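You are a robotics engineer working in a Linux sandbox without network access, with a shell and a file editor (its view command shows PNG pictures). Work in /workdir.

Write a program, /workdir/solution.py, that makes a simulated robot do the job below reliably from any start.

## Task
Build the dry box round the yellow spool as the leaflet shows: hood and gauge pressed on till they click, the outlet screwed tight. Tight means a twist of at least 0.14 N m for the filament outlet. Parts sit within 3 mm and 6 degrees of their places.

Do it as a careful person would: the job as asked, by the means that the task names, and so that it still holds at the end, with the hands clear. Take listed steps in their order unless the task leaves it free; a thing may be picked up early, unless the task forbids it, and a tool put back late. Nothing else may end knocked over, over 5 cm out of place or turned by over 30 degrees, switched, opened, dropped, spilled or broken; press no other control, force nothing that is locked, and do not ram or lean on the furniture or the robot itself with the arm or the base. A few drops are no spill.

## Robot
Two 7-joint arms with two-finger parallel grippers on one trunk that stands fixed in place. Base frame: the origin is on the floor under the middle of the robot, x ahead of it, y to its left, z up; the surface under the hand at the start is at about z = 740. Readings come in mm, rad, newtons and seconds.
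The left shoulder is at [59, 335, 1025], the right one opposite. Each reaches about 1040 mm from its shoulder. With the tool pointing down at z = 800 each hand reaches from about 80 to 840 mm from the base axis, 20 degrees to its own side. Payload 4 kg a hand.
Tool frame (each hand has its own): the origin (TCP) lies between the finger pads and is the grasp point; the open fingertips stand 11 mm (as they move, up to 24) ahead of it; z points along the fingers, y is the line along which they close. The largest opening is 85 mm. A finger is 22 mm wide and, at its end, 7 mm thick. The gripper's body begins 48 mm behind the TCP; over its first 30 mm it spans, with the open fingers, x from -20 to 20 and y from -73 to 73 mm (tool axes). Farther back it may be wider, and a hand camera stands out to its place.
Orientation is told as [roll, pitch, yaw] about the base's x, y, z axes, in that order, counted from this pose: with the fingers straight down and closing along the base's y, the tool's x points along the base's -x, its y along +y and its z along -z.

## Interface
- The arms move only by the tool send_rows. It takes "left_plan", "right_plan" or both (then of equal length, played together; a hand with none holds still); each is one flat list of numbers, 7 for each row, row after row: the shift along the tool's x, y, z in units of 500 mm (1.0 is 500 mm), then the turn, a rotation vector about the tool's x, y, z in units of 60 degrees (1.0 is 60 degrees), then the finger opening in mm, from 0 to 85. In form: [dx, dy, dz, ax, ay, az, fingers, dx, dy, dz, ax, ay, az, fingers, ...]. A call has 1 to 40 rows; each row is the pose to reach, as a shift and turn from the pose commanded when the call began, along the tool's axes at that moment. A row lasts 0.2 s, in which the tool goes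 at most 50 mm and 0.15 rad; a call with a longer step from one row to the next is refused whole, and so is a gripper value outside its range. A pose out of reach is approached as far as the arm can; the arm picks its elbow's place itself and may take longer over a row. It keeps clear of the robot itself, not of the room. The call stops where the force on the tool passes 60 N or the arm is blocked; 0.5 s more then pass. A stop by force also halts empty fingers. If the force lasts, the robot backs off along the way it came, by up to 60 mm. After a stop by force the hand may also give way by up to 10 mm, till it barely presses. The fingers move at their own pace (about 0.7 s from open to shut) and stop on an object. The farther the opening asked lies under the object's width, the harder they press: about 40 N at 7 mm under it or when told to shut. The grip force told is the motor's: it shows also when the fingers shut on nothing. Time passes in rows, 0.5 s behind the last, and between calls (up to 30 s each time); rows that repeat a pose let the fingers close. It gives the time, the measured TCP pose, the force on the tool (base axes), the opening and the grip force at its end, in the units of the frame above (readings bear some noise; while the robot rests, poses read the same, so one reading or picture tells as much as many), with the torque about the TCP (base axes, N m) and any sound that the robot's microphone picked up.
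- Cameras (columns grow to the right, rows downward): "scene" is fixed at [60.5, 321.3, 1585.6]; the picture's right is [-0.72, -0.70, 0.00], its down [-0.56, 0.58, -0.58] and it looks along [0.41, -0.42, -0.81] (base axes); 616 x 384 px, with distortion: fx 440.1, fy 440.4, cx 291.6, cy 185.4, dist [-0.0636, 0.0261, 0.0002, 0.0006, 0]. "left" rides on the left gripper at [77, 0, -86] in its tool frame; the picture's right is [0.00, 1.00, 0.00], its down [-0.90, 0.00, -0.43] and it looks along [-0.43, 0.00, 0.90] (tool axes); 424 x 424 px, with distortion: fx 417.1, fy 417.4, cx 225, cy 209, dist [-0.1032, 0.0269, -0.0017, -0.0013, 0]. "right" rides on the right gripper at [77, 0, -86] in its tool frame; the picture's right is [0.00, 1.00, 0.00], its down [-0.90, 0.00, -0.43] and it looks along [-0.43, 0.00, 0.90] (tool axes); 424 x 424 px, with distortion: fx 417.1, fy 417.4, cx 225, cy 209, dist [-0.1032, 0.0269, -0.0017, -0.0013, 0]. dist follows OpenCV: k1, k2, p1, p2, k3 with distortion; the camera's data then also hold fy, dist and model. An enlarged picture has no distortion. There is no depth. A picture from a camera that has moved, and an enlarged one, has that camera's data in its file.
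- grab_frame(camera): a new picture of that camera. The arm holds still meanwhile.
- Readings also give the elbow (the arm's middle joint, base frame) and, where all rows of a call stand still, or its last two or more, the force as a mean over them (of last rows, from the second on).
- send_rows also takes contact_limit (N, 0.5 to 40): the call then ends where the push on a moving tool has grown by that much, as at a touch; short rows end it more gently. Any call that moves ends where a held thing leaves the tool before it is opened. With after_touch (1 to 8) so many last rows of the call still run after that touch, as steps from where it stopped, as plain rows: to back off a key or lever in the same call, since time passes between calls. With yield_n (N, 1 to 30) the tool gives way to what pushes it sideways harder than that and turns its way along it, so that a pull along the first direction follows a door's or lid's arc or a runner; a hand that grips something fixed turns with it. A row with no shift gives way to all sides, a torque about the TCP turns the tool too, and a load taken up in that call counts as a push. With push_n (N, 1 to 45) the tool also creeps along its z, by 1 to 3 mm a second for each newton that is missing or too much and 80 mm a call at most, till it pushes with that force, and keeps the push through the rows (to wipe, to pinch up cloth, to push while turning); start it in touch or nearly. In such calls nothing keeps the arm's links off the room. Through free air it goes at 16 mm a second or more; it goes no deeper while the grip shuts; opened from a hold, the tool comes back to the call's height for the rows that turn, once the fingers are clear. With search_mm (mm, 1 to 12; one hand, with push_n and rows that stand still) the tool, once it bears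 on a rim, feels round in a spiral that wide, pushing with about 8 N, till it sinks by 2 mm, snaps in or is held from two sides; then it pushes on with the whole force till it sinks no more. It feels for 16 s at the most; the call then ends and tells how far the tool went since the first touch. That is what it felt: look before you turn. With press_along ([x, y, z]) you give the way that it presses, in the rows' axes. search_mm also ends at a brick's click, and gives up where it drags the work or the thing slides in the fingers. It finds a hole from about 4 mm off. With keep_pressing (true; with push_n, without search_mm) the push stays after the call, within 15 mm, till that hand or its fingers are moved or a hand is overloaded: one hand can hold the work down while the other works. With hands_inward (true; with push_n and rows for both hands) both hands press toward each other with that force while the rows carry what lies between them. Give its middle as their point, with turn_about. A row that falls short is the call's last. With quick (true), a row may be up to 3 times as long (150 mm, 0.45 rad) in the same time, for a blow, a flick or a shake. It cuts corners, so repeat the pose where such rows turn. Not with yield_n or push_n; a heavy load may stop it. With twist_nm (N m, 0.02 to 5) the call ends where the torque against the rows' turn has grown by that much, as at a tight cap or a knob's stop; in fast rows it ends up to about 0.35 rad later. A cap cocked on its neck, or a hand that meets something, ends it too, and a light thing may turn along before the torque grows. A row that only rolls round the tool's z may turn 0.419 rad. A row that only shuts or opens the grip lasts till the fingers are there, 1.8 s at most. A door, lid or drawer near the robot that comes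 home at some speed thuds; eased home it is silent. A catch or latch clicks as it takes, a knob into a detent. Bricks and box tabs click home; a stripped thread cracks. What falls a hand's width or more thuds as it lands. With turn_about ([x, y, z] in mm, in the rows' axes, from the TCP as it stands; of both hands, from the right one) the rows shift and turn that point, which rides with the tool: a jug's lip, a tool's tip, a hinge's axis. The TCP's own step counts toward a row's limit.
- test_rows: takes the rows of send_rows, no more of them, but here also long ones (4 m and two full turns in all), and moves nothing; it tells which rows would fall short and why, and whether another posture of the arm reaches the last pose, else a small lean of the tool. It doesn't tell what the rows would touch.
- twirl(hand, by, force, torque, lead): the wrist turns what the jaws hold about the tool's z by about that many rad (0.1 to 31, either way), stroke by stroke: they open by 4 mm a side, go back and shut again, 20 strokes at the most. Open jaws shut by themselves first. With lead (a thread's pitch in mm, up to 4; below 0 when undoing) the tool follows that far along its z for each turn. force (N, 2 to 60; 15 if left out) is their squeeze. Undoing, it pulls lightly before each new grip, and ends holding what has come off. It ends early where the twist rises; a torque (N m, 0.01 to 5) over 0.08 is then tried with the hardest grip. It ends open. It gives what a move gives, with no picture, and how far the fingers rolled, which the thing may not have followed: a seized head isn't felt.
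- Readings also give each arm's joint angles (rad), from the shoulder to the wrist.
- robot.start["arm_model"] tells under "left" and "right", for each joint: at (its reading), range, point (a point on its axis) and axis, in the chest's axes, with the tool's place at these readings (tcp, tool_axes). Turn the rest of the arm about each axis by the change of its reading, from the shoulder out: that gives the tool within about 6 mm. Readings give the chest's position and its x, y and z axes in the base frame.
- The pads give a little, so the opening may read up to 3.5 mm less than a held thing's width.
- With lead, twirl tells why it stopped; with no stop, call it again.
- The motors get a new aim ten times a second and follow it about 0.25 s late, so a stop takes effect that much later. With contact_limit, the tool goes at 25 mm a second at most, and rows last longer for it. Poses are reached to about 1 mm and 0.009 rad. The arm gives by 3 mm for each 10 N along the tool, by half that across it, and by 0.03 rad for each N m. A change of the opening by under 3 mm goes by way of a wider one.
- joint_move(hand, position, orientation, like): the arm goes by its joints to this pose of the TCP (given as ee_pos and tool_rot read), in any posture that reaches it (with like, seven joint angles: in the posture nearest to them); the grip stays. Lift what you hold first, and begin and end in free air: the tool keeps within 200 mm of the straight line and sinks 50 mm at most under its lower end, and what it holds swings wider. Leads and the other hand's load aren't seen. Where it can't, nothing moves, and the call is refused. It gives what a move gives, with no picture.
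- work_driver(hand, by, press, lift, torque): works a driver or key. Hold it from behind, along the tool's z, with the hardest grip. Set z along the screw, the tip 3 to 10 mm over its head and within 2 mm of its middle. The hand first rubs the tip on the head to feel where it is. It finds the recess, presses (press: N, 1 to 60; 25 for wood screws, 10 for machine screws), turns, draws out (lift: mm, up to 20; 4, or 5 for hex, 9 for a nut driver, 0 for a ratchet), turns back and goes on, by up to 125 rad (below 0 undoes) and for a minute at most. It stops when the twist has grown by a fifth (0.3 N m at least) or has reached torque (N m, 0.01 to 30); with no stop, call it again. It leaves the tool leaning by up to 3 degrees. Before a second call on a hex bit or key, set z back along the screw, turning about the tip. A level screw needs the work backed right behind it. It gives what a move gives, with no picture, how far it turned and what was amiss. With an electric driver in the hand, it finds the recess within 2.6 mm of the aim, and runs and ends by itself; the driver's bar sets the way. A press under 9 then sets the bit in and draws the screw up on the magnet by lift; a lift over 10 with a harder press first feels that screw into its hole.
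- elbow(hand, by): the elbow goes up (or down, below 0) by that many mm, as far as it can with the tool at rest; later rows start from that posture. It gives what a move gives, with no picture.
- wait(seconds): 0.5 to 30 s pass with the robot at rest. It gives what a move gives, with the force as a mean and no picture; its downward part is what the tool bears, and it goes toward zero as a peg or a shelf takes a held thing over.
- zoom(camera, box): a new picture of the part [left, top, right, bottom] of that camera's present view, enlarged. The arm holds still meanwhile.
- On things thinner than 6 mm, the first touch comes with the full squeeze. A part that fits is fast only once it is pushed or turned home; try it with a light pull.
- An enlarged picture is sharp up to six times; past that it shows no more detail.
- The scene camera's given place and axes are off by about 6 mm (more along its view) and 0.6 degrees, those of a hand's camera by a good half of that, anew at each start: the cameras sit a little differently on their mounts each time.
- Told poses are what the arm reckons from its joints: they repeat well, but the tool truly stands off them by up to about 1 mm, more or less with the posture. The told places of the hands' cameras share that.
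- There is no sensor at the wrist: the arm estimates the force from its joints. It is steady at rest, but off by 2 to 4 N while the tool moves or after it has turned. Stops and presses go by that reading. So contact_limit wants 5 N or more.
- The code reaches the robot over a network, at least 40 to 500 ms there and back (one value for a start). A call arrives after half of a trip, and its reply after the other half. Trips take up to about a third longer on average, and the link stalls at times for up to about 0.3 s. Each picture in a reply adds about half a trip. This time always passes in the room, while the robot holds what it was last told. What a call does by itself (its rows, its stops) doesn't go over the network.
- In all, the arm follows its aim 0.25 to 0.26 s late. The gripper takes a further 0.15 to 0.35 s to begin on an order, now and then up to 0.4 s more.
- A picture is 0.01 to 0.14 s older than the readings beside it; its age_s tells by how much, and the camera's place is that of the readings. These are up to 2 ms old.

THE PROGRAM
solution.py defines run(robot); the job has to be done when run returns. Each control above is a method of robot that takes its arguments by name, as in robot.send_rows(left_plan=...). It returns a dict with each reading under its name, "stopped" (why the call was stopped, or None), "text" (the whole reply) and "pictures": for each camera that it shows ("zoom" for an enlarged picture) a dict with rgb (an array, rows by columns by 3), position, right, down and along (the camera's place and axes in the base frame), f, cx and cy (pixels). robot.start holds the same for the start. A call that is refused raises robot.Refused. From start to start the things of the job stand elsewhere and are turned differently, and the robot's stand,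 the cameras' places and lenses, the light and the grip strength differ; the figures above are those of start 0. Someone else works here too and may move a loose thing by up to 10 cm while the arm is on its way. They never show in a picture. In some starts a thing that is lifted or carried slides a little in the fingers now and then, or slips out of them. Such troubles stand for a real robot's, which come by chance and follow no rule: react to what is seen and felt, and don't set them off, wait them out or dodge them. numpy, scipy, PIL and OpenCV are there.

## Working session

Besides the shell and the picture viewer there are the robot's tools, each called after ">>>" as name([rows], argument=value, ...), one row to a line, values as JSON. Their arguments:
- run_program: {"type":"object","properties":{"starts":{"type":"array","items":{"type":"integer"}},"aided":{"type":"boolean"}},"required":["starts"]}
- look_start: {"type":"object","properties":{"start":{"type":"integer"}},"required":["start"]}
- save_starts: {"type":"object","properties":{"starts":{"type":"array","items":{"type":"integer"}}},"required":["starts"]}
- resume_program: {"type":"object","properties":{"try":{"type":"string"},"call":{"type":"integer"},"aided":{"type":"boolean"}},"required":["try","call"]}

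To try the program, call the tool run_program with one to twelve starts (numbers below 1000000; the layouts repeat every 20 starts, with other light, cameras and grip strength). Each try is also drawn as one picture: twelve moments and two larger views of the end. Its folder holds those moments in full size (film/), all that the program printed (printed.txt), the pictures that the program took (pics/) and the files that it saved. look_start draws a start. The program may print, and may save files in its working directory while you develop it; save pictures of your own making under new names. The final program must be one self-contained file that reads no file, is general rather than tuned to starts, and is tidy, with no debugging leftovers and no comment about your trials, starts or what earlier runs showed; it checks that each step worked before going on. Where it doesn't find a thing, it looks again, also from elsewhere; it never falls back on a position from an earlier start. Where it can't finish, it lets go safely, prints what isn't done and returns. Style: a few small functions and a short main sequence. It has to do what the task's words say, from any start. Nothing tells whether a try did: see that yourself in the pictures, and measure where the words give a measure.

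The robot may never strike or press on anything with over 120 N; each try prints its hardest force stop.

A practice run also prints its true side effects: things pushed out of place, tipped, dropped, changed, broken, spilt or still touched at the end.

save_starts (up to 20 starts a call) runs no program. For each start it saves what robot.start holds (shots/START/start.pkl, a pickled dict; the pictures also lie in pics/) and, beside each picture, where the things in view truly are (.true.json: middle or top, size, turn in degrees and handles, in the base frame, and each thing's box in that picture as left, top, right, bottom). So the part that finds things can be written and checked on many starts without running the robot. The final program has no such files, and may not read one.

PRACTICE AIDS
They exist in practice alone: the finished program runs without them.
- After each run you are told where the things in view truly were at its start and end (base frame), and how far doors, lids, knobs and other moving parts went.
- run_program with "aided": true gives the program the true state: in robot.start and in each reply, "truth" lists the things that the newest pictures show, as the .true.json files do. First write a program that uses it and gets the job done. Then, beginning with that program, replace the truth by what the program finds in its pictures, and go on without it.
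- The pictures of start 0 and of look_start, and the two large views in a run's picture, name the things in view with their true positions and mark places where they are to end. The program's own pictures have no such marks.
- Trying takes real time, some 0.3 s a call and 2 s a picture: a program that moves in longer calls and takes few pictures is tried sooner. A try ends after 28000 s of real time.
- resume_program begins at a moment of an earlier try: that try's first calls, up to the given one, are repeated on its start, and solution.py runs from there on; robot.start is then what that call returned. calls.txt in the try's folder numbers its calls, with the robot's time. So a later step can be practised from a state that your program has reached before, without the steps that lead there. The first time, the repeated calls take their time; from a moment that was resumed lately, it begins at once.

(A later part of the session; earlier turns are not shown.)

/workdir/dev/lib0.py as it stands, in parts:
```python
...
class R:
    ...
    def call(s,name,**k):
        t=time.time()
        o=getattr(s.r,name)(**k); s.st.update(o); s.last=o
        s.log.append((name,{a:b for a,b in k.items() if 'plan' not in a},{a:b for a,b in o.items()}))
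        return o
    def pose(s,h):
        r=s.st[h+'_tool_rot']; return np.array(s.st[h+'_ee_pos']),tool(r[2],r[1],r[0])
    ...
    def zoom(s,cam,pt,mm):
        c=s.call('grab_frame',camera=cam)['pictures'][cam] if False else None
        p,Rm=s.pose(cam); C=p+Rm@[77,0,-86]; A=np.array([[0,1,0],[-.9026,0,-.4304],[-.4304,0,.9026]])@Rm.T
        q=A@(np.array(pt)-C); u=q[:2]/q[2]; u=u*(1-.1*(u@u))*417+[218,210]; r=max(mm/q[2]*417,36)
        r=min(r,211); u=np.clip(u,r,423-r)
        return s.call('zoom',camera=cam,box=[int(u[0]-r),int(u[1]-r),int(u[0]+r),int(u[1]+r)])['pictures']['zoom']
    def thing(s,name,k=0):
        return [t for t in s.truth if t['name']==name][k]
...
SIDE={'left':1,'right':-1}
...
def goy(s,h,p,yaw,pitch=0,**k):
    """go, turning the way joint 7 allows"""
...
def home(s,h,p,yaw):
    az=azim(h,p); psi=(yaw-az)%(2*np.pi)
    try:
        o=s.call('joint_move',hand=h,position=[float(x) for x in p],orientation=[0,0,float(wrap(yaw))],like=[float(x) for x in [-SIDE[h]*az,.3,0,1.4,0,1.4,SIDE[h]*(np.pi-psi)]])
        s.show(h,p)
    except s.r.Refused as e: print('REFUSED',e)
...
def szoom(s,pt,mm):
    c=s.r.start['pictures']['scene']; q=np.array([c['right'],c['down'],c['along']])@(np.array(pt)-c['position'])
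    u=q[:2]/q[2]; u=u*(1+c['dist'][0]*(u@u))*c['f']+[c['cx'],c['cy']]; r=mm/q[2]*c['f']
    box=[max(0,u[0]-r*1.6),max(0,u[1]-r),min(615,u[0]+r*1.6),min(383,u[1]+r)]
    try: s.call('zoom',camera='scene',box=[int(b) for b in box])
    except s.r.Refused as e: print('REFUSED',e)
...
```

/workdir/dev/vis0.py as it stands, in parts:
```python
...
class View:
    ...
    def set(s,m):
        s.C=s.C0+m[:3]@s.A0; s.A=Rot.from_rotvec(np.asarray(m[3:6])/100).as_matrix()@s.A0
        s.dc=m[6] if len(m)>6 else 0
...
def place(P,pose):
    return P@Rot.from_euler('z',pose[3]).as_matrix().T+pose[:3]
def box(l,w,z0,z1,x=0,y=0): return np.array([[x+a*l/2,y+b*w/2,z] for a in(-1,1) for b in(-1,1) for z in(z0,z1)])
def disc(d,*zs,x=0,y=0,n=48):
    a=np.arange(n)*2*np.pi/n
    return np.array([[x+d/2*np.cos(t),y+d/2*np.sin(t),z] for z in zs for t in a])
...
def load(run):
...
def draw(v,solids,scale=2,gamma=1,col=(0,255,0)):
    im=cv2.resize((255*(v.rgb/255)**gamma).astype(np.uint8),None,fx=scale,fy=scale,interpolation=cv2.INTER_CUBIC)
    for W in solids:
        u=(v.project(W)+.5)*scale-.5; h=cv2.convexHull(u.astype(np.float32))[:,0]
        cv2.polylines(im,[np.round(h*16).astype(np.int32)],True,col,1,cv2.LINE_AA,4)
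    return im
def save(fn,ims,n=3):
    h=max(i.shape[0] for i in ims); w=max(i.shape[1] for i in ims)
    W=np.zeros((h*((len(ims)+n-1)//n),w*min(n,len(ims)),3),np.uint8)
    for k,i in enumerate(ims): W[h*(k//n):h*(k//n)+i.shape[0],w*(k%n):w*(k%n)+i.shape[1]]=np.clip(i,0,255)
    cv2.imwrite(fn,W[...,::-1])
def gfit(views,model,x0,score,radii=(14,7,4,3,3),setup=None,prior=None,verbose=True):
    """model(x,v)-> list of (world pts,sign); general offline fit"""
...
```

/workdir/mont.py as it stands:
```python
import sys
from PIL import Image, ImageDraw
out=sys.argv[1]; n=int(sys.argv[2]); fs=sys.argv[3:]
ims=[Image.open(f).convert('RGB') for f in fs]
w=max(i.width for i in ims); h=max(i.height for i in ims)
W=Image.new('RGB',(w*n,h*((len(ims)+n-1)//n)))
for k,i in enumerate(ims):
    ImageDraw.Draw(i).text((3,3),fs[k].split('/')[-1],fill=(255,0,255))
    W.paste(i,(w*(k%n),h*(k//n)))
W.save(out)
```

```bash
cd /workdir/dev; cat > t8.py <<'E'
from vis0 import *
np.set_printoptions(precision=2,suppress=True,linewidth=200)
V,L=load('004_start4'); m=pickle.load(open('/tmp/xf.pkl','rb'))[:6]
for v in V.values(): v.set(m)
vs=[V[k] for k in (79,82,85,88)]
def sc(rgb):
    b=gaussian_filter(rgb,(.6,.6,0)); return [b[...,2],b[...,2],b[...,0]-b[...,2],b[...,0]-b[...,2],-b[...,1],-(b[...,0]-b[...,2])]
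def model(x,v):
    p=np.r_[x[0],x[1],740,x[2]]
    S=[(disc(x[4],x[5],x=x[3]),1),(disc(x[6],x[7],x=x[3]),-1),(disc(x[9],x[10],x[11],x=x[8]),1),(disc(x[12],x[11],x=x[8]),-1),(box(x[13],x[14],x[10],x[15]),1),(box(x[16],x[17],0,x[18]),1)]
    return [(place(a,p),s) for a,s in S]
x0=np.r_[539,-293,np.radians(-48),-50,50,180,40,180,55,22,176,180,10,38,15,200,161,77,176]
x=gfit(vs,model,x0,sc,radii=(12,8,5,3,3,3),prior=lambda x:(x-x0)*.1)
print(x,np.degrees(x[2])); p=np.r_[x[0],x[1],740,x[2]]
V5,_=load('005_start4')
for v in V5.values(): v.set(m)
save('/tmp/m.png',[draw(v,[m[0] for m in model(x,v)],gamma=1,scale=2) for v in vs[:2]],2)
E
python3 t8.py 2>&1 | tail -10
```

```text
numpy/_core/fromnumeric.py:3860: RuntimeWarning: Mean of empty slice.
  return _methods._mean(a, axis=axis, dtype=dtype,
numpy/_core/_methods.py:144: RuntimeWarning: invalid value encountered in scalar divide
  ret = ret.dtype.type(ret / rcount)
med|r| ['0.40/-0.12', '0.39/+0.09', '0.29/+0.03', '0.48/+0.12', '1.55/+0.24', '0.33/-0.17', '0.39/-0.25', '0.59/-0.35', '0.18/-0.05', '0.34/-0.34', '1.78/-0.32', '0.27/+0.09', '0.10/+0.03', '0.10/-0.00', 'nan/+nan', 'nan/+nan', '0.91/+0.44', '0.20/-0.10', '0.39/+0.25', '0.29/+0.12', '0.26/+0.23', 'nan/+nan', '1.62/-1.36', '0.39/+0.01']
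[ 538.73 -293.54   -0.83  -49.97   48.87  178.12   38.66  177.02   54.36   21.91  179.12  178.21   10.42   27.6    15.53  222.53  161.47   77.23  175.  ] -47.69562012537596
```

View /tmp/m.png

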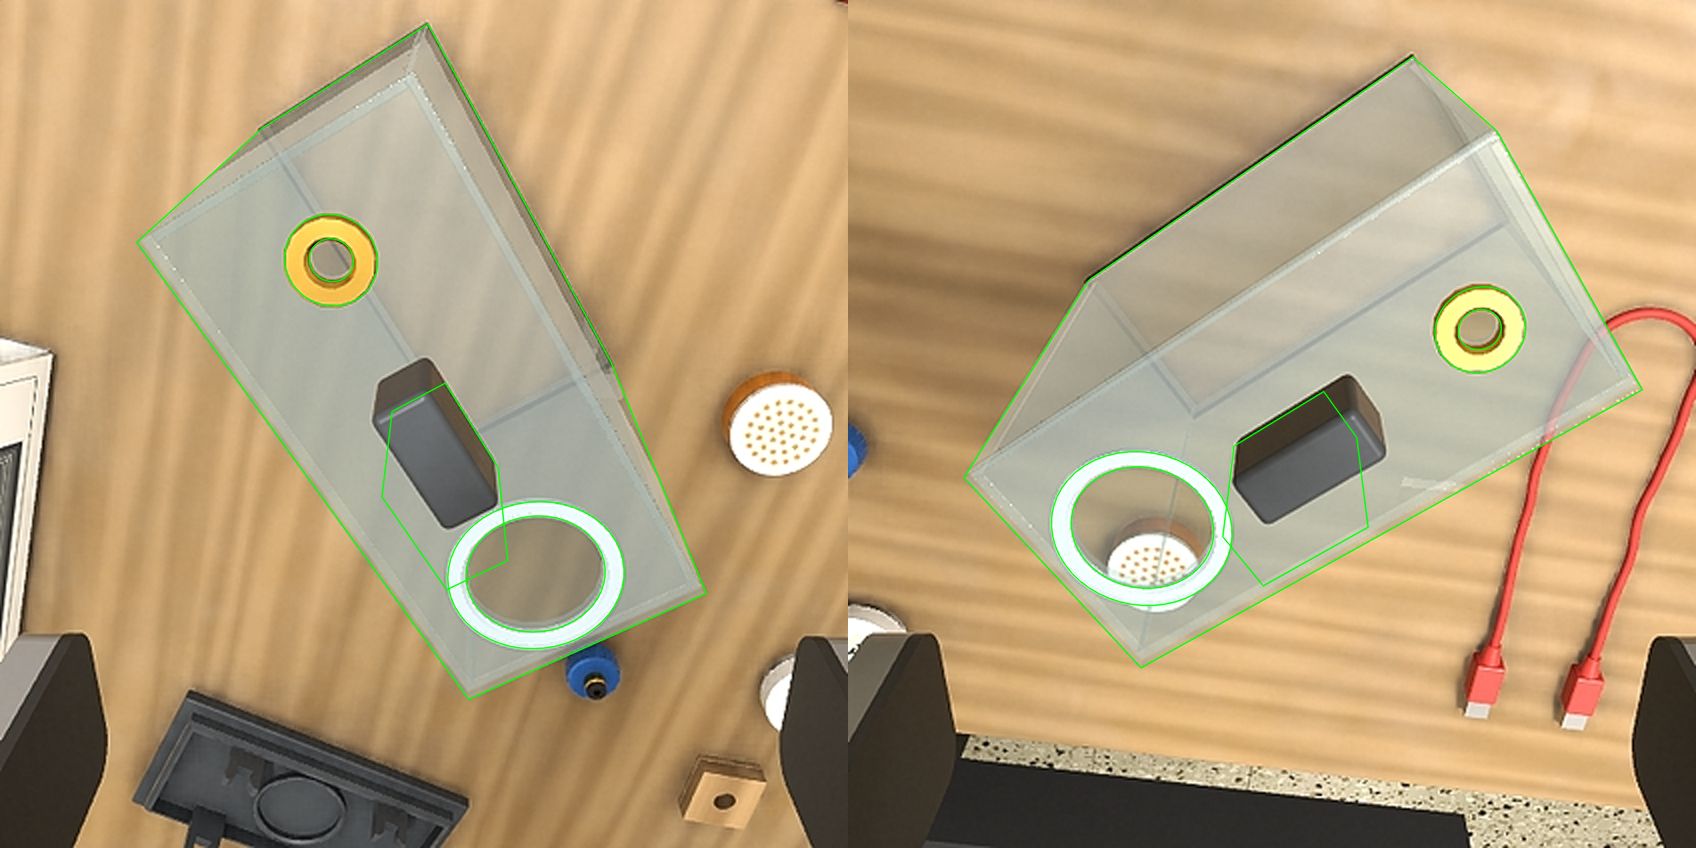

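```bash
cd /workdir; cat > dev/e4.py <<'E'
def tip(w): return 57.15*np.sqrt(1-(w/114.3-.085)**2)-31.9
def T(r,name,k=0):
    t=r.thing(name,k); return np.array(t['centre']),np.radians(t['yaw'])
def report(r,names):
    for t in r.st['truth']:
        if t['name'] in names: print('      ',t['name'],t['centre'],t['yaw'],t['tilt'])
def inhand(r,h,mm=45,dz=15):
    p,Rm=r.pose(h); r.zoom(h,p+Rm@[0,0,dz],mm)
def pick(r,h,c,yaw,z,w,up=1000,opening=None):
    p=r.pose(h)[0]
    if p[2]<up: r.goy(h,[p[0],p[1],up],r.st[h+'_tool_rot'][2])
    r.goy(h,[c[0],c[1],up],yaw,grip=85)
    r.goy(h,[c[0],c[1],z+70],yaw,hold=1); r.zoom(h,c,max(w,40)*1.3 if z<800 else 110)
    r.goy(h,[c[0],c[1],z+20],yaw,grip=opening or min(85,w+20),hold=1)
    r.goy(h,[c[0],c[1],z],yaw,contact_limit=12)
    r.goy(h,[c[0],c[1],z],yaw,grip=0,hold=1); inhand(r,h)
    r.goy(h,[c[0],c[1],up],yaw,step=30); inhand(r,h)
def put(r,h,c,yaw,z,w,up=1000,lim=8,over=3,rel=True):
    r.goy(h,[c[0],c[1],up],yaw,hold=1); r.szoom([c[0],c[1],up-20],40)
    r.goy(h,[c[0],c[1],z+25],yaw,hold=1)
    r.goy(h,[c[0],c[1],z+18],yaw,hold=1); r.call('zoom',camera=h,box=[0,0,424,424]); inhand(r,h)
    r.goy(h,[c[0],c[1],z-over],yaw,contact_limit=lim,step=3)
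    if rel: release(r,h,w,up)
def release(r,h,w,up):
    p=r.pose(h)[0]; yaw=r.st[h+'_tool_rot'][2]
    r.goy(h,p,yaw,grip=w,hold=2); r.goy(h,p+[0,0,50],yaw); r.goy(h,[p[0],p[1],up],yaw,grip=85)
def run(robot):
    r=R(robot); r.truth=robot.start['truth']
    r.home('left',[400,250,1080],0.5)
    r.home('right',[400,-250,1080],-0.5)
    for h in SIDE:
        r.call('zoom',camera=h,box=[0,254,170,424]); r.call('zoom',camera=h,box=[254,254,424,424])
    r.goy('left',[300,500,1100],1.2)
    b,by=T(r,'dry box base'); by=np.radians(164.7); ex=np.array([np.cos(by),np.sin(by),0])
    h='right'; c,_=T(r,'desiccant pod')
    pick(r,h,c,-1.5,747.5+tip(44),44)
    put(r,h,b,by-np.pi/2*3,757.5+tip(44),52); r.zoom(h,b,105); report(r,['desiccant pod','dry box base'])
    r.goy(h,[350,-500,1100],-1.2); h='left'
    for k in (0,1):
        c,y=T(r,'spool roller',k)
        pick(r,h,c,y+np.pi,753-5.5+tip(21),21)
        put(r,h,b+ex*42*(1-2*k),by-np.pi/2,740+32-3+tip(21),27,over=0); r.zoom(h,b,105); report(r,['spool roller','dry box base'])
    c,y=T(r,'small filament spool')
    pick(r,h,c,y+np.pi,875,44,up=1060,opening=70); r.call('zoom',camera=h,box=[0,0,424,424])
    put(r,h,b,by,875+24,64,up=1060,over=5); r.zoom(h,b+[0,0,80],105); report(r,['small filament spool','spool roller','dry box base'])
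    r.goy('left',[300,500,1100],1.2); h='right'
    c,y=T(r,'dry box hood'); ey=np.array([np.cos(y),np.sin(y),0])
    pick(r,h,c+ey*4+[0,0,80],y,740+202.5,16,up=1125); r.call('zoom',camera=h,box=[0,0,424,424])
    r.goy(h,(b+ex*4)*[1,1,0]+[0,0,1125],by); r.call('zoom',camera=h,box=[0,0,424,424]); r.szoom([b[0],b[1],900],150)
    r.save()
E
cat dev/lib0.py dev/e4.py > solution.py
```

```text
(no output)
```

>>> run_program(starts=[4], aided=true)

```text
start 4: the program ran to its end; ended at 133 s after 105 calls; force stops 1, the hardest at 60 N; side effects: db hood is still touched; picture: runs/006_start4/film.png
truly, at the start (base frame, mm): dry box base middle [551.0, 27.0, 760.0], turned 165.0 degrees; spool roller middle [342.0, 73.0, 753.0], turned -122.0 degrees; spool roller middle [320.0, 165.0, 753.0], turned -93.0 degrees; desiccant pod middle [377.0, -250.0, 749.0], turned 117.0 degrees; small filament spool middle [486.0, 197.0, 817.0], turned -11.0 degrees; dry box hood middle [539.0, -293.0, 840.0], turned -48.0 degrees; humidity gauge middle [308.0, -108.0, 749.0], turned 142.0 degrees; filament outlet middle [421.0, -102.0, 754.0], turned -47.0 degrees; spool chock middle [486.0, 197.0, 753.0], turned -11.0 degrees; outlet stand middle [325.0, -30.0, 747.0], turned -90.0 degrees; dry box leaflet middle [808.0, -9.0, 873.0], turned -94.0 degrees; red motor lead middle [449.0, -450.0, 743.0]
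truly, at the end (base frame, mm): dry box base middle [550.0, 27.0, 760.0], turned 165.0 degrees; spool roller middle [508.0, 38.0, 771.0], turned -109.0 degrees; spool roller middle [342.0, 162.0, 753.0], turned -94.0 degrees; desiccant pod middle [551.0, 27.0, 759.0], turned 98.0 degrees; small filament spool middle [673.0, -16.0, 810.0], turned 164.0 degrees; dry box hood middle [551.0, 28.0, 1022.0], turned 165.0 degrees; humidity gauge middle [308.0, -108.0, 749.0], turned 142.0 degrees; filament outlet middle [421.0, -102.0, 754.0], turned -47.0 degrees; dry box leaflet middle [817.0, -10.0, 873.0], turned -93.0 degrees; spool chock middle [485.0, 197.0, 753.0], turned -11.0 degrees; outlet stand middle [325.0, -30.0, 747.0], turned -90.0 degrees
6.8 0.0 []
67 l p [591.7, 15.1, 1000.6] e [-0.1 -1.   0.6] F [2.2, -0.2, -1.8] w 85.2 0.1 []
       dry box base [550.0, 27.0, 760.0] 165.0 0
       spool roller [508.0, 38.0, 771.0] -110.0 111
       spool roller [342.0, 162.0, 753.0] -94.0 90
69 l p [592.0, 15.4, 1059.4] e [ 0.3  0.3 -0.6] F [-0.2, -0.8, 0.9] w 85.2 0.1 []
70 l p [485.9, 197.0, 1060.3] e [-0.1  0.   0.3] F [2.3, -1.1, -1.7] w 85.2 0.0 []
71 l p [487.0, 197.1, 945.2] e [1.  0.1 0.2] F [3.4, -0.8, 0.3] w 85.2 0.0 []
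73 l p [485.5, 197.1, 894.9] e [-0.5  0.1 -0.1] F [1.8, -1.3, 1.6] w 70.0 0.2 []
74 l p [486.0, 196.6, 874.5] e [ 0.  -0.4 -0.5] F [2.2, 0.5, 1.0] w 70.0 0.1 []
75 l p [486.3, 197.3, 875.3] e [0.3 0.3 0.3] F [0.9, 0.7, 0.1] w 43.9 37.9 []
77 l p [487.2, 197.6, 1060.0] e [1.2 0.6 0. ] F [1.5, 0.9, -4.1] w 43.9 37.3 []
80 l p [549.9, 26.4, 1059.2] e [-1.1 -0.6 -0.8] F [0.6, -1.4, -4.4] w 43.9 37.8 []
82 l p [551.6, 27.2, 924.4] e [0.6 0.2 0.4] F [0.6, 0.1, -4.0] w 43.9 38.2 []
83 l p [550.5, 26.7, 917.2] e [-0.5 -0.3  0.2] F [-0.7, 0.8, -3.9] w 43.9 37.7 []
86 l p [552.3, 27.3, 904.5] e [ 1.3  0.3 10.5] F [0.8, 0.8, -2.6] w 43.9 37.8 ["stopped in row 8 (left hand): the force on the tool changed by as much as was asked; the commanded pose now lies on the row's line, as far along as the tool got"]
87 l p [551.0, 27.7, 903.5] e [-1.3  0.4 -1. ] F [0.7, -0.3, -0.3] w 64.8 0.0 []
88 l p [552.5, 27.0, 955.2] e [ 0.2 -0.3  0.7] F [0.3, -0.6, -0.3] w 64.8 0.1 []
89 l p [551.6, 27.3, 1060.2] e [-0.7  0.   0.2] F [1.2, -1.7, -1.3] w 85.2 0.0 []
       dry box base [550.0, 27.0, 760.0] 165.0 0
       spool roller [508.0, 38.0, 771.0] -109.0 111
       spool roller [342.0, 162.0, 753.0] -94.0 90
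       small filament spool [673.0, -16.0, 810.0] 164.0 90
91 l p [302.1, 501.3, 1098.1] e [ 2.1  1.3 -1.9] F [0.0, -1.8, -0.3] w 85.2 0.1 []
92 r p [350.0, -500.2, 1124.4] e [-0.7 -0.5 -0.6] F [1.0, 2.1, 1.5] w 85.2 0.1 []
93 r p [542.2, -296.6, 1127.5] e [ 0.5 -0.6  2.5] F [0.2, 0.8, -0.7] w 85.2 0.0 []
94 r p [541.6, -295.4, 1011.3] e [-0.1  0.6 -1.2] F [-1.6, 0.0, -1.3] w 85.2 0.0 []
96 r p [541.5, -296.3, 962.8] e [-0.2 -0.3  0.3] F [-0.9, 1.6, 0.7] w 36.8 0.0 []
97 r p [541.6, -295.8, 942.6] e [-0.1  0.2  0.1] F [-1.1, 0.5, 0.5] w 36.8 0.1 []
98 r p [541.4, -295.8, 941.9] e [-0.3  0.2 -0.6] F [-1.7, -0.6, -0.4] w 16.1 38.3 []
100 r p [541.9, -296.1, 1126.2] e [ 0.2 -0.1  1.2] F [-0.4, -1.8, -4.8] w 16.1 37.4 []
103 r p [548.3, 28.4, 1124.0] e [ 1.2  0.3 -1. ] F [2.7, -2.7, -2.6] w 16.1 37.5 []
```

```bash
cd /workdir; d=$(ls -d runs/* | tail -1); grep -v "w 85.2 0.. \[\]$" $d/printed.txt | cut -c1-330; ls $d/pics/*zoom.png | wc -l
```

```text
11 r p [377.2, -250.1, 790.1] e [ 0.2 -0.1 -0. ] F [4.3, -2.3, 1.6] w 64.3 0.1 []
12 r p [377.4, -250.1, 770.0] e [ 0.4 -0.1 -0.1] F [-0.1, -1.3, -0.9] w 64.3 0.1 []
13 r p [377.4, -250.2, 770.3] e [ 0.4 -0.2  0.2] F [1.3, -0.4, -2.8] w 43.6 37.4 []
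15 r p [376.8, -250.6, 1000.1] e [-0.2 -0.6  0.1] F [0.6, -0.4, -3.7] w 43.6 37.3 []
17 r p [551.1, 27.3, 999.4] e [ 0.1  0.3 -0.6] F [0.2, -1.0, -2.2] w 43.6 37.7 []
19 r p [550.7, 26.6, 805.6] e [-0.3 -0.4  0.5] F [1.7, 1.5, 0.3] w 43.6 37.4 []
20 r p [551.1, 26.9, 798.3] e [ 0.1 -0.1  0.2] F [0.4, -0.4, -1.3] w 43.6 37.1 []
23 r p [551.6, 26.9, 779.9] e [ 0.6 -0.1  2.8] F [0.4, -2.5, 4.8] w 43.6 37.6 []
24 r p [551.5, 26.6, 777.1] e [-0.1 -0.3 -2.8] F [1.3, -1.3, -1.0] w 52.4 0.0 []
25 r p [551.3, 27.0, 829.7] e [-0.3  0.1 -0.2] F [-0.6, 1.2, -1.2] w 52.4 0.0 []
       dry box base [551.0, 27.0, 760.0] 165.0 0
       desiccant pod [551.0, 27.0, 759.0] 98.0 0
32 l p [342.1, 72.5, 792.2] e [ 0.1 -0.5 -0.3] F [-0.3, -1.4, 1.0] w 41.2 0.1 []
33 l p [342.6, 71.6, 787.2] e [ 0.6 -1.4 14.7] F [-0.9, 1.6, 3.7] w 40.8 2.1 ["stopped in row 1 (left hand): the force on the tool changed by as much as was asked; the commanded pose now lies on the row's line, as far along as the tool got"]
34 l p [342.8, 71.8, 784.3] e [ 0.8 -1.2 11.8] F [-2.3, 1.0, 29.7] w 46.8 38.2 []
36 l p [337.7, 76.6, 988.3] e [ -4.3   3.6 -11.7] F [1.0, -0.2, -1.1] w 18.0 37.7 []
38 l p [511.4, 37.7, 999.0] e [ 0.9 -0.4 -1. ] F [0.6, 0.4, -0.3] w 18.0 38.0 []
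40 l p [511.2, 36.7, 823.7] e [ 0.7 -1.4  4.7] F [1.9, 1.7, 6.6] w 18.0 37.7 []
41 l p [513.9, 35.9, 822.0] e [ 3.4 -2.2 10. ] F [3.3, 1.2, 22.4] w 18.0 37.8 []
44 l p [514.3, 35.9, 822.2] e [ 3.8 -2.2 28.2] F [-0.5, 0.9, 3.1] w 18.0 37.9 ["stopped in row 4 (left hand): the force on the tool changed by as much as was asked; the commanded pose now lies on the row's line, as far along as the tool got"]
45 l p [514.8, 35.5, 821.5] e [ 0.5 -0.4 -0.7] F [0.3, 0.2, 0.3] w 27.6 0.0 []
46 l p [514.9, 36.3, 872.0] e [ 0.6  0.4 -0.2] F [0.3, -0.7, -1.2] w 27.6 0.0 []
       dry box base [550.0, 27.0, 760.0] 165.0 0
       spool roller [508.0, 38.0, 771.0] -110.0 111
       spool roller [320.0, 165.0, 753.0] -93.0 90
52 l p [319.9, 165.6, 792.1] e [-0.1  0.6 -0.4] F [-1.1, -1.1, -0.6] w 41.5 0.2 []
53 l p [319.8, 165.5, 788.2] e [-0.2  0.5 15.7] F [-1.9, -0.2, 3.5] w 31.6 0.7 ["stopped in row 1 (left hand): the force on the tool changed by as much as was asked; the commanded pose now lies on the row's line, as far along as the tool got"]
54 l p [316.7, 164.2, 788.0] e [-3.3 -0.8 15.5] F [0.0, 0.9, 4.4] w 0.0 22.4 ['stopped in row 2 (left hand): the force on the tool passed its limit at 60 N (the readings are from after the stop); the commanded pose is now the measured one']
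56 l p [319.6, 165.7, 1000.0] e [-0.4  0.7  0. ] F [1.7, 0.8, -0.9] w 0.0 22.9 []
58 l p [591.0, 16.0, 998.5] e [-0.5  0.1 -1.5] F [0.7, 1.0, 1.7] w 0.0 23.4 []
60 l p [591.9, 16.8, 819.5] e [0.4 0.9 0.5] F [-0.3, 2.3, 0.2] w 0.0 23.6 []
61 l p [591.2, 15.6, 812.4] e [-0.3 -0.3  0.4] F [-0.6, 1.5, 1.1] w 0.0 23.1 []
64 l p [591.8, 16.1, 793.6] e [ 0.3  0.2 -0.4] F [-0.8, 0.6, -0.8] w 0.0 23.3 []
65 l p [591.7, 16.0, 793.5] e [-0.1 -0.1 -0.1] F [-1.2, 0.8, -0.6] w 26.8 0.0 []
66 l p [590.9, 16.0, 843.2] e [-0.9 -0.1 -0.4] F [-0.3, -2.0, -0.4] w 26.8 0.0 []
       dry box base [550.0, 27.0, 760.0] 165.0 0
       spool roller [508.0, 38.0, 771.0] -110.0 111
       spool roller [342.0, 162.0, 753.0] -94.0 90
73 l p [485.5, 197.1, 894.9] e [-0.5  0.1 -0.1] F [1.8, -1.3, 1.6] w 70.0 0.2 []
74 l p [486.0, 196.6, 874.5] e [ 0.  -0.4 -0.5] F [2.2, 0.5, 1.0] w 70.0 0.1 []
75 l p [486.3, 197.3, 875.3] e [0.3 0.3 0.3] F [0.9, 0.7, 0.1] w 43.9 37.9 []
77 l p [487.2, 197.6, 1060.0] e [1.2 0.6 0. ] F [1.5, 0.9, -4.1] w 43.9 37.3 []
80 l p [549.9, 26.4, 1059.2] e [-1.1 -0.6 -0.8] F [0.6, -1.4, -4.4] w 43.9 37.8 []
82 l p [551.6, 27.2, 924.4] e [0.6 0.2 0.4] F [0.6, 0.1, -4.0] w 43.9 38.2 []
83 l p [550.5, 26.7, 917.2] e [-0.5 -0.3  0.2] F [-0.7, 0.8, -3.9] w 43.9 37.7 []
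86 l p [552.3, 27.3, 904.5] e [ 1.3  0.3 10.5] F [0.8, 0.8, -2.6] w 43.9 37.8 ["stopped in row 8 (left hand): the force on the tool changed by as much as was asked; the commanded pose now lies on the row's line, as far along as the tool got"]
87 l p [551.0, 27.7, 903.5] e [-1.3  0.4 -1. ] F [0.7, -0.3, -0.3] w 64.8 0.0 []
88 l p [552.5, 27.0, 955.2] e [ 0.2 -0.3  0.7] F [0.3, -0.6, -0.3] w 64.8 0.1 []
       dry box base [550.0, 27.0, 760.0] 165.0 0
       spool roller [508.0, 38.0, 771.0] -109.0 111
       spool roller [342.0, 162.0, 753.0] -94.0 90
       small filament spool [673.0, -16.0, 810.0] 164.0 90
96 r p [541.5, -296.3, 962.8] e [-0.2 -0.3  0.3] F [-0.9, 1.6, 0.7] w 36.8 0.0 []
97 r p [541.6, -295.8, 942.6] e [-0.1  0.2  0.1] F [-1.1, 0.5, 0.5] w 36.8 0.1 []
98 r p [541.4, -295.8, 941.9] e [-0.3  0.2 -0.6] F [-1.7, -0.6, -0.4] w 16.1 38.3 []
100 r p [541.9, -296.1, 1126.2] e [ 0.2 -0.1  1.2] F [-0.4, -1.8, -4.8] w 16.1 37.4 []
103 r p [548.3, 28.4, 1124.0] e [ 1.2  0.3 -1. ] F [2.7, -2.7, -2.6] w 16.1 37.5 []
39
```

```bash
cd /workdir; sed -n 24,30p runs/006_start4/calls.txt; python3 - <<'E'
s=open('dev/e4.py').read()
a=s.index("    r.home('left'"); b=s.index("    r.goy(h,[350,-500,1100],-1.2); h='left'")
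import json
t={}
for c in ['scene','left','right']:
    for th in json.load(open(f'shots/4/pics/000_{c}.true.json'))['things']: t[(th['name'],tuple(th['centre']))]={k:th.get(k) for k in('name','centre','yaw')}
s=s[:a]+f"    r.truth={list(t.values())}\n    h='right'; b,by=T(r,'dry box base'); by=np.radians(164.7); ex=np.array([np.cos(by),np.sin(by),0])\n"+s[b:]
s=s.replace("pick(r,h,c,y+np.pi,753","pick(r,h,c,y+np.pi*1.5,753")
open('dev/e5.py','w').write(s)
E
cat dev/lib0.py dev/e5.py > solution.py
```

```text
24 33.0 s send_rows
25 34.0 s send_rows
26 35.7 s send_rows
27 35.8 s zoom
28 40.2 s send_rows
29 44.0 s send_rows
30 46.4 s send_rows
```

>>> resume_program(try="006_start4", call=26, aided=true)

```text
start 4: the program crashed; ended at 57 s after 11 calls; force stops 0; side effects: db roller0 is still touched; picture: runs/007_start4/film.png
truly, at the start (base frame, mm): dry box base middle [551.0, 27.0, 760.0], turned 165.0 degrees; spool roller middle [342.0, 73.0, 753.0], turned -122.0 degrees; spool roller middle [320.0, 165.0, 753.0], turned -93.0 degrees; desiccant pod middle [377.0, -250.0, 749.0], turned 117.0 degrees; small filament spool middle [486.0, 197.0, 817.0], turned -11.0 degrees; dry box hood middle [539.0, -293.0, 840.0], turned -48.0 degrees; humidity gauge middle [308.0, -108.0, 749.0], turned 142.0 degrees; filament outlet middle [421.0, -102.0, 754.0], turned -47.0 degrees; spool chock middle [486.0, 197.0, 753.0], turned -11.0 degrees; outlet stand middle [325.0, -30.0, 747.0], turned -90.0 degrees; dry box leaflet middle [808.0, -9.0, 873.0], turned -94.0 degrees; red motor lead middle [449.0, -450.0, 743.0]
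truly, at the end (base frame, mm): dry box base middle [551.0, 27.0, 760.0], turned 165.0 degrees; spool roller middle [512.0, 39.0, 980.0], turned 165.0 degrees; spool roller middle [320.0, 165.0, 753.0], turned -93.0 degrees; small filament spool middle [486.0, 197.0, 817.0], turned -11.0 degrees; dry box hood middle [539.0, -293.0, 840.0], turned -48.0 degrees; humidity gauge middle [308.0, -108.0, 749.0], turned 142.0 degrees; filament outlet middle [421.0, -102.0, 754.0], turned -47.0 degrees; spool chock middle [486.0, 197.0, 753.0], turned -11.0 degrees; outlet stand middle [325.0, -30.0, 747.0], turned -90.0 degrees; dry box leaflet middle [808.0, -9.0, 873.0], turned -94.0 degrees; red plug middle [325.0, -476.0, 746.0], turned 90.0 degrees; red plug middle [325.0, -424.0, 746.0], turned 90.0 degrees; red motor lead middle [449.0, -450.0, 743.0]; green plug middle [361.0, -620.0, 746.0], turned 0.0 degrees; green plug middle [309.0, -620.0, 746.0], turned 0.0 degrees; stepper driver unit middle [460.0, -715.0, 757.0], turned -90.0 degrees
1 r p [350.5, -499.8, 1099.7] e [ 0.5  0.2 -0.3] F [-0.8, 2.1, -0.2] w 85.2 0.1 []
2 l p [341.1, 73.9, 999.2] e [-0.9  0.9 -0.8] F [2.7, -0.5, -1.0] w 85.2 0.0 []
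3 l p [341.5, 72.9, 841.9] e [-0.5 -0.1 -0.6] F [1.7, -1.1, 1.3] w 85.2 0.0 []
5 l p [341.8, 73.9, 792.5] e [-0.2  0.9  0. ] F [2.7, 0.0, 2.0] w 41.2 0.0 []
6 l p [341.8, 72.9, 773.0] e [-0.2 -0.1  0.5] F [-0.6, 0.8, -0.4] w 41.2 0.0 []
7 l p [342.5, 72.5, 772.2] e [ 0.5 -0.5 -0.3] F [-1.2, 0.7, -0.5] w 19.9 37.2 []
9 l p [341.5, 72.9, 1000.5] e [-0.5 -0.1  0.5] F [-2.1, 0.0, -2.4] w 19.9 37.4 []
11 l p [511.0, 37.6, 999.3] e [ 0.5 -0.5 -0.7] F [-4.4, 0.4, -2.1] w 19.9 38.5 []
Traceback (most recent call last):
  File "solution.py", line 107, in run
    put(r,h,b+ex*42*(1-2*k),by-np.pi/2,740+32-3+tip(21),27,over=0); r.zoom(h,b,105); report(r,['spool roller','dry box base'])
    ~~~^^^^^^^^^^^^^^^^^^^^^^^^^^^^^^^^^^^^^^^^^^^^^^^^^^^^^^^^^^^
  File "solution.py", line 91, in put
    r.goy(h,[c[0],c[1],up],yaw,hold=1); r.szoom([c[0],c[1],up-20],40)
                                        ~~~~~~~^^^^^^^^^^^^^^^^^^^^^^
  File "solution.py", line 67, in szoom
    c=s.r.start['pictures']['scene']; q=np.array([c['right'],c['down'],c['along']])@(np.array(pt)-c['position'])
      ~~~~~~~~~~~~~~~~~~~~~^^^^^^^^^
KeyError: 'scene'
```

```bash
cd /workdir; d=$(ls -d runs/* | tail -1); echo $d; grep -v "w 85.2 0.. \[\]$" $d/printed.txt | cut -c1-150 | head -32; tail -3 $d/calls.txt; ls $d/pics/*zoom.png | xargs -n1 basename | tr '\n' ' '
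```

```text
runs/007_start4
5 l p [341.8, 73.9, 792.5] e [-0.2  0.9  0. ] F [2.7, 0.0, 2.0] w 41.2 0.0 []
6 l p [341.8, 72.9, 773.0] e [-0.2 -0.1  0.5] F [-0.6, 0.8, -0.4] w 41.2 0.0 []
7 l p [342.5, 72.5, 772.2] e [ 0.5 -0.5 -0.3] F [-1.2, 0.7, -0.5] w 19.9 37.2 []
9 l p [341.5, 72.9, 1000.5] e [-0.5 -0.1  0.5] F [-2.1, 0.0, -2.4] w 19.9 37.4 []
11 l p [511.0, 37.6, 999.3] e [ 0.5 -0.5 -0.7] F [-4.4, 0.4, -2.1] w 19.9 38.5 []
Traceback (most recent call last):
  File "solution.py", line 107, in run
    put(r,h,b+ex*42*(1-2*k),by-np.pi/2,740+32-3+tip(21),27,over=0); r.zoom(h,b,105); report(r,['spool roller','dry box base'])
    ~~~^^^^^^^^^^^^^^^^^^^^^^^^^^^^^^^^^^^^^^^^^^^^^^^^^^^^^^^^^^^
  File "solution.py", line 91, in put
    r.goy(h,[c[0],c[1],up],yaw,hold=1); r.szoom([c[0],c[1],up-20],40)
                                        ~~~~~~~^^^^^^^^^^^^^^^^^^^^^^
  File "solution.py", line 67, in szoom
    c=s.r.start['pictures']['scene']; q=np.array([c['right'],c['down'],c['along']])@(np.array(pt)-c['position'])
      ~~~~~~~~~~~~~~~~~~~~~^^^^^^^^^
KeyError: 'scene'
35 53.5 s send_rows
36 53.6 s zoom
37 56.5 s send_rows
039_zoom.png 044_zoom.png 046_zoom.png 
```

```bash
cd /workdir; python3 - <<'E'
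s=open('dev/lib0.py').read()
s=s.replace("    c=s.r.start['pictures']['scene'];","    if not hasattr(s,'scam'): s.scam=s.call('grab_frame',camera='scene')['pictures']['scene']\n    c=s.scam;")
open('dev/lib0.py','w').write(s)
E
cat dev/lib0.py dev/e5.py > solution.py
```

```text
(no output)
```

>>> resume_program(try="006_start4", call=26, aided=true)

```text
start 4: the program ran to its end; ended at 136 s after 79 calls; force stops 0; side effects: db hood is still touched; picture: runs/008_start4/film.png
truly, at the start (base frame, mm): dry box base middle [551.0, 27.0, 760.0], turned 165.0 degrees; spool roller middle [342.0, 73.0, 753.0], turned -122.0 degrees; spool roller middle [320.0, 165.0, 753.0], turned -93.0 degrees; desiccant pod middle [377.0, -250.0, 749.0], turned 117.0 degrees; small filament spool middle [486.0, 197.0, 817.0], turned -11.0 degrees; dry box hood middle [539.0, -293.0, 840.0], turned -48.0 degrees; humidity gauge middle [308.0, -108.0, 749.0], turned 142.0 degrees; filament outlet middle [421.0, -102.0, 754.0], turned -47.0 degrees; spool chock middle [486.0, 197.0, 753.0], turned -11.0 degrees; outlet stand middle [325.0, -30.0, 747.0], turned -90.0 degrees; dry box leaflet middle [808.0, -9.0, 873.0], turned -94.0 degrees; red motor lead middle [449.0, -450.0, 743.0]
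truly, at the end (base frame, mm): dry box base middle [551.0, 27.0, 760.0], turned 165.0 degrees; spool roller middle [510.0, 38.0, 774.0], turned 165.0 degrees; spool roller middle [592.0, 17.0, 774.0], turned 165.0 degrees; desiccant pod middle [552.0, 27.0, 759.0], turned 98.0 degrees; small filament spool middle [551.0, 28.0, 842.0], turned -16.0 degrees; dry box hood middle [551.0, 27.0, 1022.0], turned 165.0 degrees; humidity gauge middle [308.0, -108.0, 749.0], turned 142.0 degrees; filament outlet middle [421.0, -102.0, 754.0], turned -47.0 degrees; dry box leaflet middle [808.0, -9.0, 873.0], turned -94.0 degrees; spool chock middle [486.0, 197.0, 753.0], turned -11.0 degrees; outlet stand middle [325.0, -30.0, 747.0], turned -90.0 degrees
2.2, -0.8, -1.3] w 27.6 0.0 []
41 l p [591.6, 16.3, 1000.3] e [-0.1 -0.1  0.3] F [1.7, -1.2, -0.9] w 85.2 0.0 []
       dry box base [551.0, 27.0, 760.0] 165.0 0
       spool roller [510.0, 38.0, 774.0] 165.0 90
       spool roller [592.0, 17.0, 774.0] 165.0 90
43 l p [592.3, 16.6, 1059.2] e [ 0.7  0.3 -0.8] F [2.4, 0.7, -1.7] w 85.2 0.0 []
44 l p [485.5, 197.1, 1060.4] e [-0.5  0.1  0.4] F [2.4, -1.0, -2.0] w 85.2 0.0 []
45 l p [485.8, 197.6, 945.1] e [-0.2  0.6  0.1] F [3.1, -0.3, 0.7] w 85.2 0.1 []
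47 l p [486.2, 197.0, 895.2] e [0.2 0.  0.2] F [1.8, -0.9, -1.1] w 70.3 0.0 []
48 l p [485.3, 197.2, 874.5] e [-0.7  0.2 -0.5] F [0.8, 1.9, 0.5] w 70.3 0.1 []
49 l p [486.4, 196.2, 875.2] e [ 0.4 -0.8  0.2] F [0.6, 2.5, 1.3] w 43.9 37.9 []
51 l p [485.9, 197.2, 1060.2] e [-0.1  0.2  0.2] F [2.2, 1.3, -2.2] w 43.9 38.0 []
54 l p [551.7, 27.6, 1060.1] e [0.7 0.6 0.1] F [1.7, 1.2, -3.6] w 43.9 37.6 []
56 l p [550.5, 27.3, 923.7] e [-0.5  0.3 -0.3] F [1.1, 0.2, -3.7] w 43.9 38.0 []
57 l p [551.5, 26.9, 917.4] e [ 0.5 -0.1  0.4] F [1.2, 0.3, -3.0] w 43.9 38.2 []
60 l p [551.5, 27.2, 899.8] e [0.5 0.2 5.8] F [0.3, -0.2, -2.9] w 43.9 37.6 ["stopped in row 8 (left hand): the force on the tool changed by as much as was asked; the commanded pose now lies on the row's line, as far along as the tool got"]
61 l p [551.6, 27.2, 900.0] e [0.1 0.  0.2] F [-0.2, -0.1, -0.4] w 64.8 0.0 []
62 l p [551.0, 26.1, 948.6] e [-0.5 -1.1 -1.2] F [1.2, 1.4, -0.9] w 64.8 0.0 []
63 l p [551.5, 28.0, 1060.2] e [0.  0.8 0.2] F [1.9, 0.5, -2.3] w 85.2 0.1 []
       dry box base [551.0, 27.0, 760.0] 165.0 0
       spool roller [510.0, 38.0, 774.0] 165.0 90
       spool roller [592.0, 17.0, 774.0] 165.0 90
       small filament spool [551.0, 28.0, 842.0] -16.0 90
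65 l p [299.2, 498.9, 1102.7] e [-0.8 -1.1  2.7] F [-2.3, 0.3, -0.5] w 85.2 0.1 []
66 r p [350.7, -499.9, 1125.4] e [ 0.3 -0.3  0.4] F [0.8, 2.1, -1.9] w 85.2 0.0 []
67 r p [541.5, -295.5, 1125.4] e [-0.2  0.5  0.4] F [-3.0, 1.3, -1.1] w 85.2 0.1 []
68 r p [541.6, -296.5, 1012.0] e [-0.1 -0.5 -0.5] F [-0.7, 1.8, -1.0] w 85.2 0.1 []
70 r p [542.3, -296.3, 962.8] e [ 0.6 -0.3  0.3] F [0.2, 0.1, -1.2] w 36.4 0.0 []
71 r p [541.7, -296.0, 942.4] e [ 0.  -0.  -0.1] F [-1.2, 1.0, 2.7] w 36.4 0.1 []
72 r p [541.5, -296.0, 942.6] e [-0.2 -0.   0.1] F [-0.8, 0.8, 1.1] w 16.1 37.7 []
74 r p [541.2, -295.2, 1124.5] e [-0.5  0.8 -0.5] F [-1.8, 1.7, -1.7] w 16.1 37.9 []
77 r p [547.2, 28.1, 1125.5] e [0.1 0.  0.5] F [0.9, 0.3, 1.6] w 16.1 37.7 []
```

```bash
cd /workdir; d=$(ls -d runs/* | tail -1); echo $d; grep -v "w 85.2 0.. \[\]$" $d/printed.txt | cut -c1-130 | sed -n 7,20p; tail -3 $d/calls.txt; python3 mont.py /tmp/m.png 5 $(ls runs/006_start4/pics/*zoom.png | sed -n '5,11p') $(ls $d/pics/*zoom.png | sed -n '1,7p;14,23p') 
```

```text
runs/008_start4
15 l p [510.7, 38.6, 812.0] e [0.2 0.5 0. ] F [-1.9, 0.2, -0.9] w 19.9 37.4 []
18 l p [510.3, 37.1, 794.8] e [-0.2 -1.   0.8] F [-1.2, 0.9, 1.6] w 19.9 37.6 []
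19 l p [510.4, 37.5, 793.6] e [ 0.1  0.4 -1.2] F [1.0, 0.1, -0.2] w 27.6 0.1 []
20 l p [510.3, 36.9, 845.4] e [ 0.  -0.2  0.6] F [0.6, -0.4, -0.7] w 27.6 0.0 []
       dry box base [551.0, 27.0, 760.0] 165.0 0
       spool roller [510.0, 38.0, 774.0] 165.0 90
       spool roller [320.0, 165.0, 753.0] -93.0 90
26 l p [320.8, 164.8, 791.9] e [ 0.8 -0.2 -0.6] F [2.1, -0.6, 0.4] w 41.5 0.0 []
27 l p [319.9, 165.1, 772.7] e [-0.1  0.1  0.2] F [-1.0, -0.2, -0.1] w 41.5 0.0 []
28 l p [319.2, 164.5, 772.9] e [-0.8 -0.5  0.4] F [-1.0, -0.7, 0.4] w 19.9 37.8 []
30 l p [320.9, 165.2, 1000.2] e [0.9 0.2 0.2] F [-0.2, 0.8, 0.3] w 19.9 38.3 []
32 l p [591.4, 14.8, 999.2] e [-0.1 -1.1 -0.8] F [-0.2, 0.8, -1.2] w 19.9 37.6 []
34 l p [590.6, 15.9, 818.2] e [-0.9 -0.  -0.8] F [-2.3, 1.0, -1.1] w 19.9 37.6 []
35 l p [591.9, 16.0, 812.8] e [0.4 0.1 0.8] F [-3.2, 1.0, -0.1] w 19.9 37.7 []
103 136.0 s send_rows
104 136.1 s zoom
105 136.3 s zoom
```

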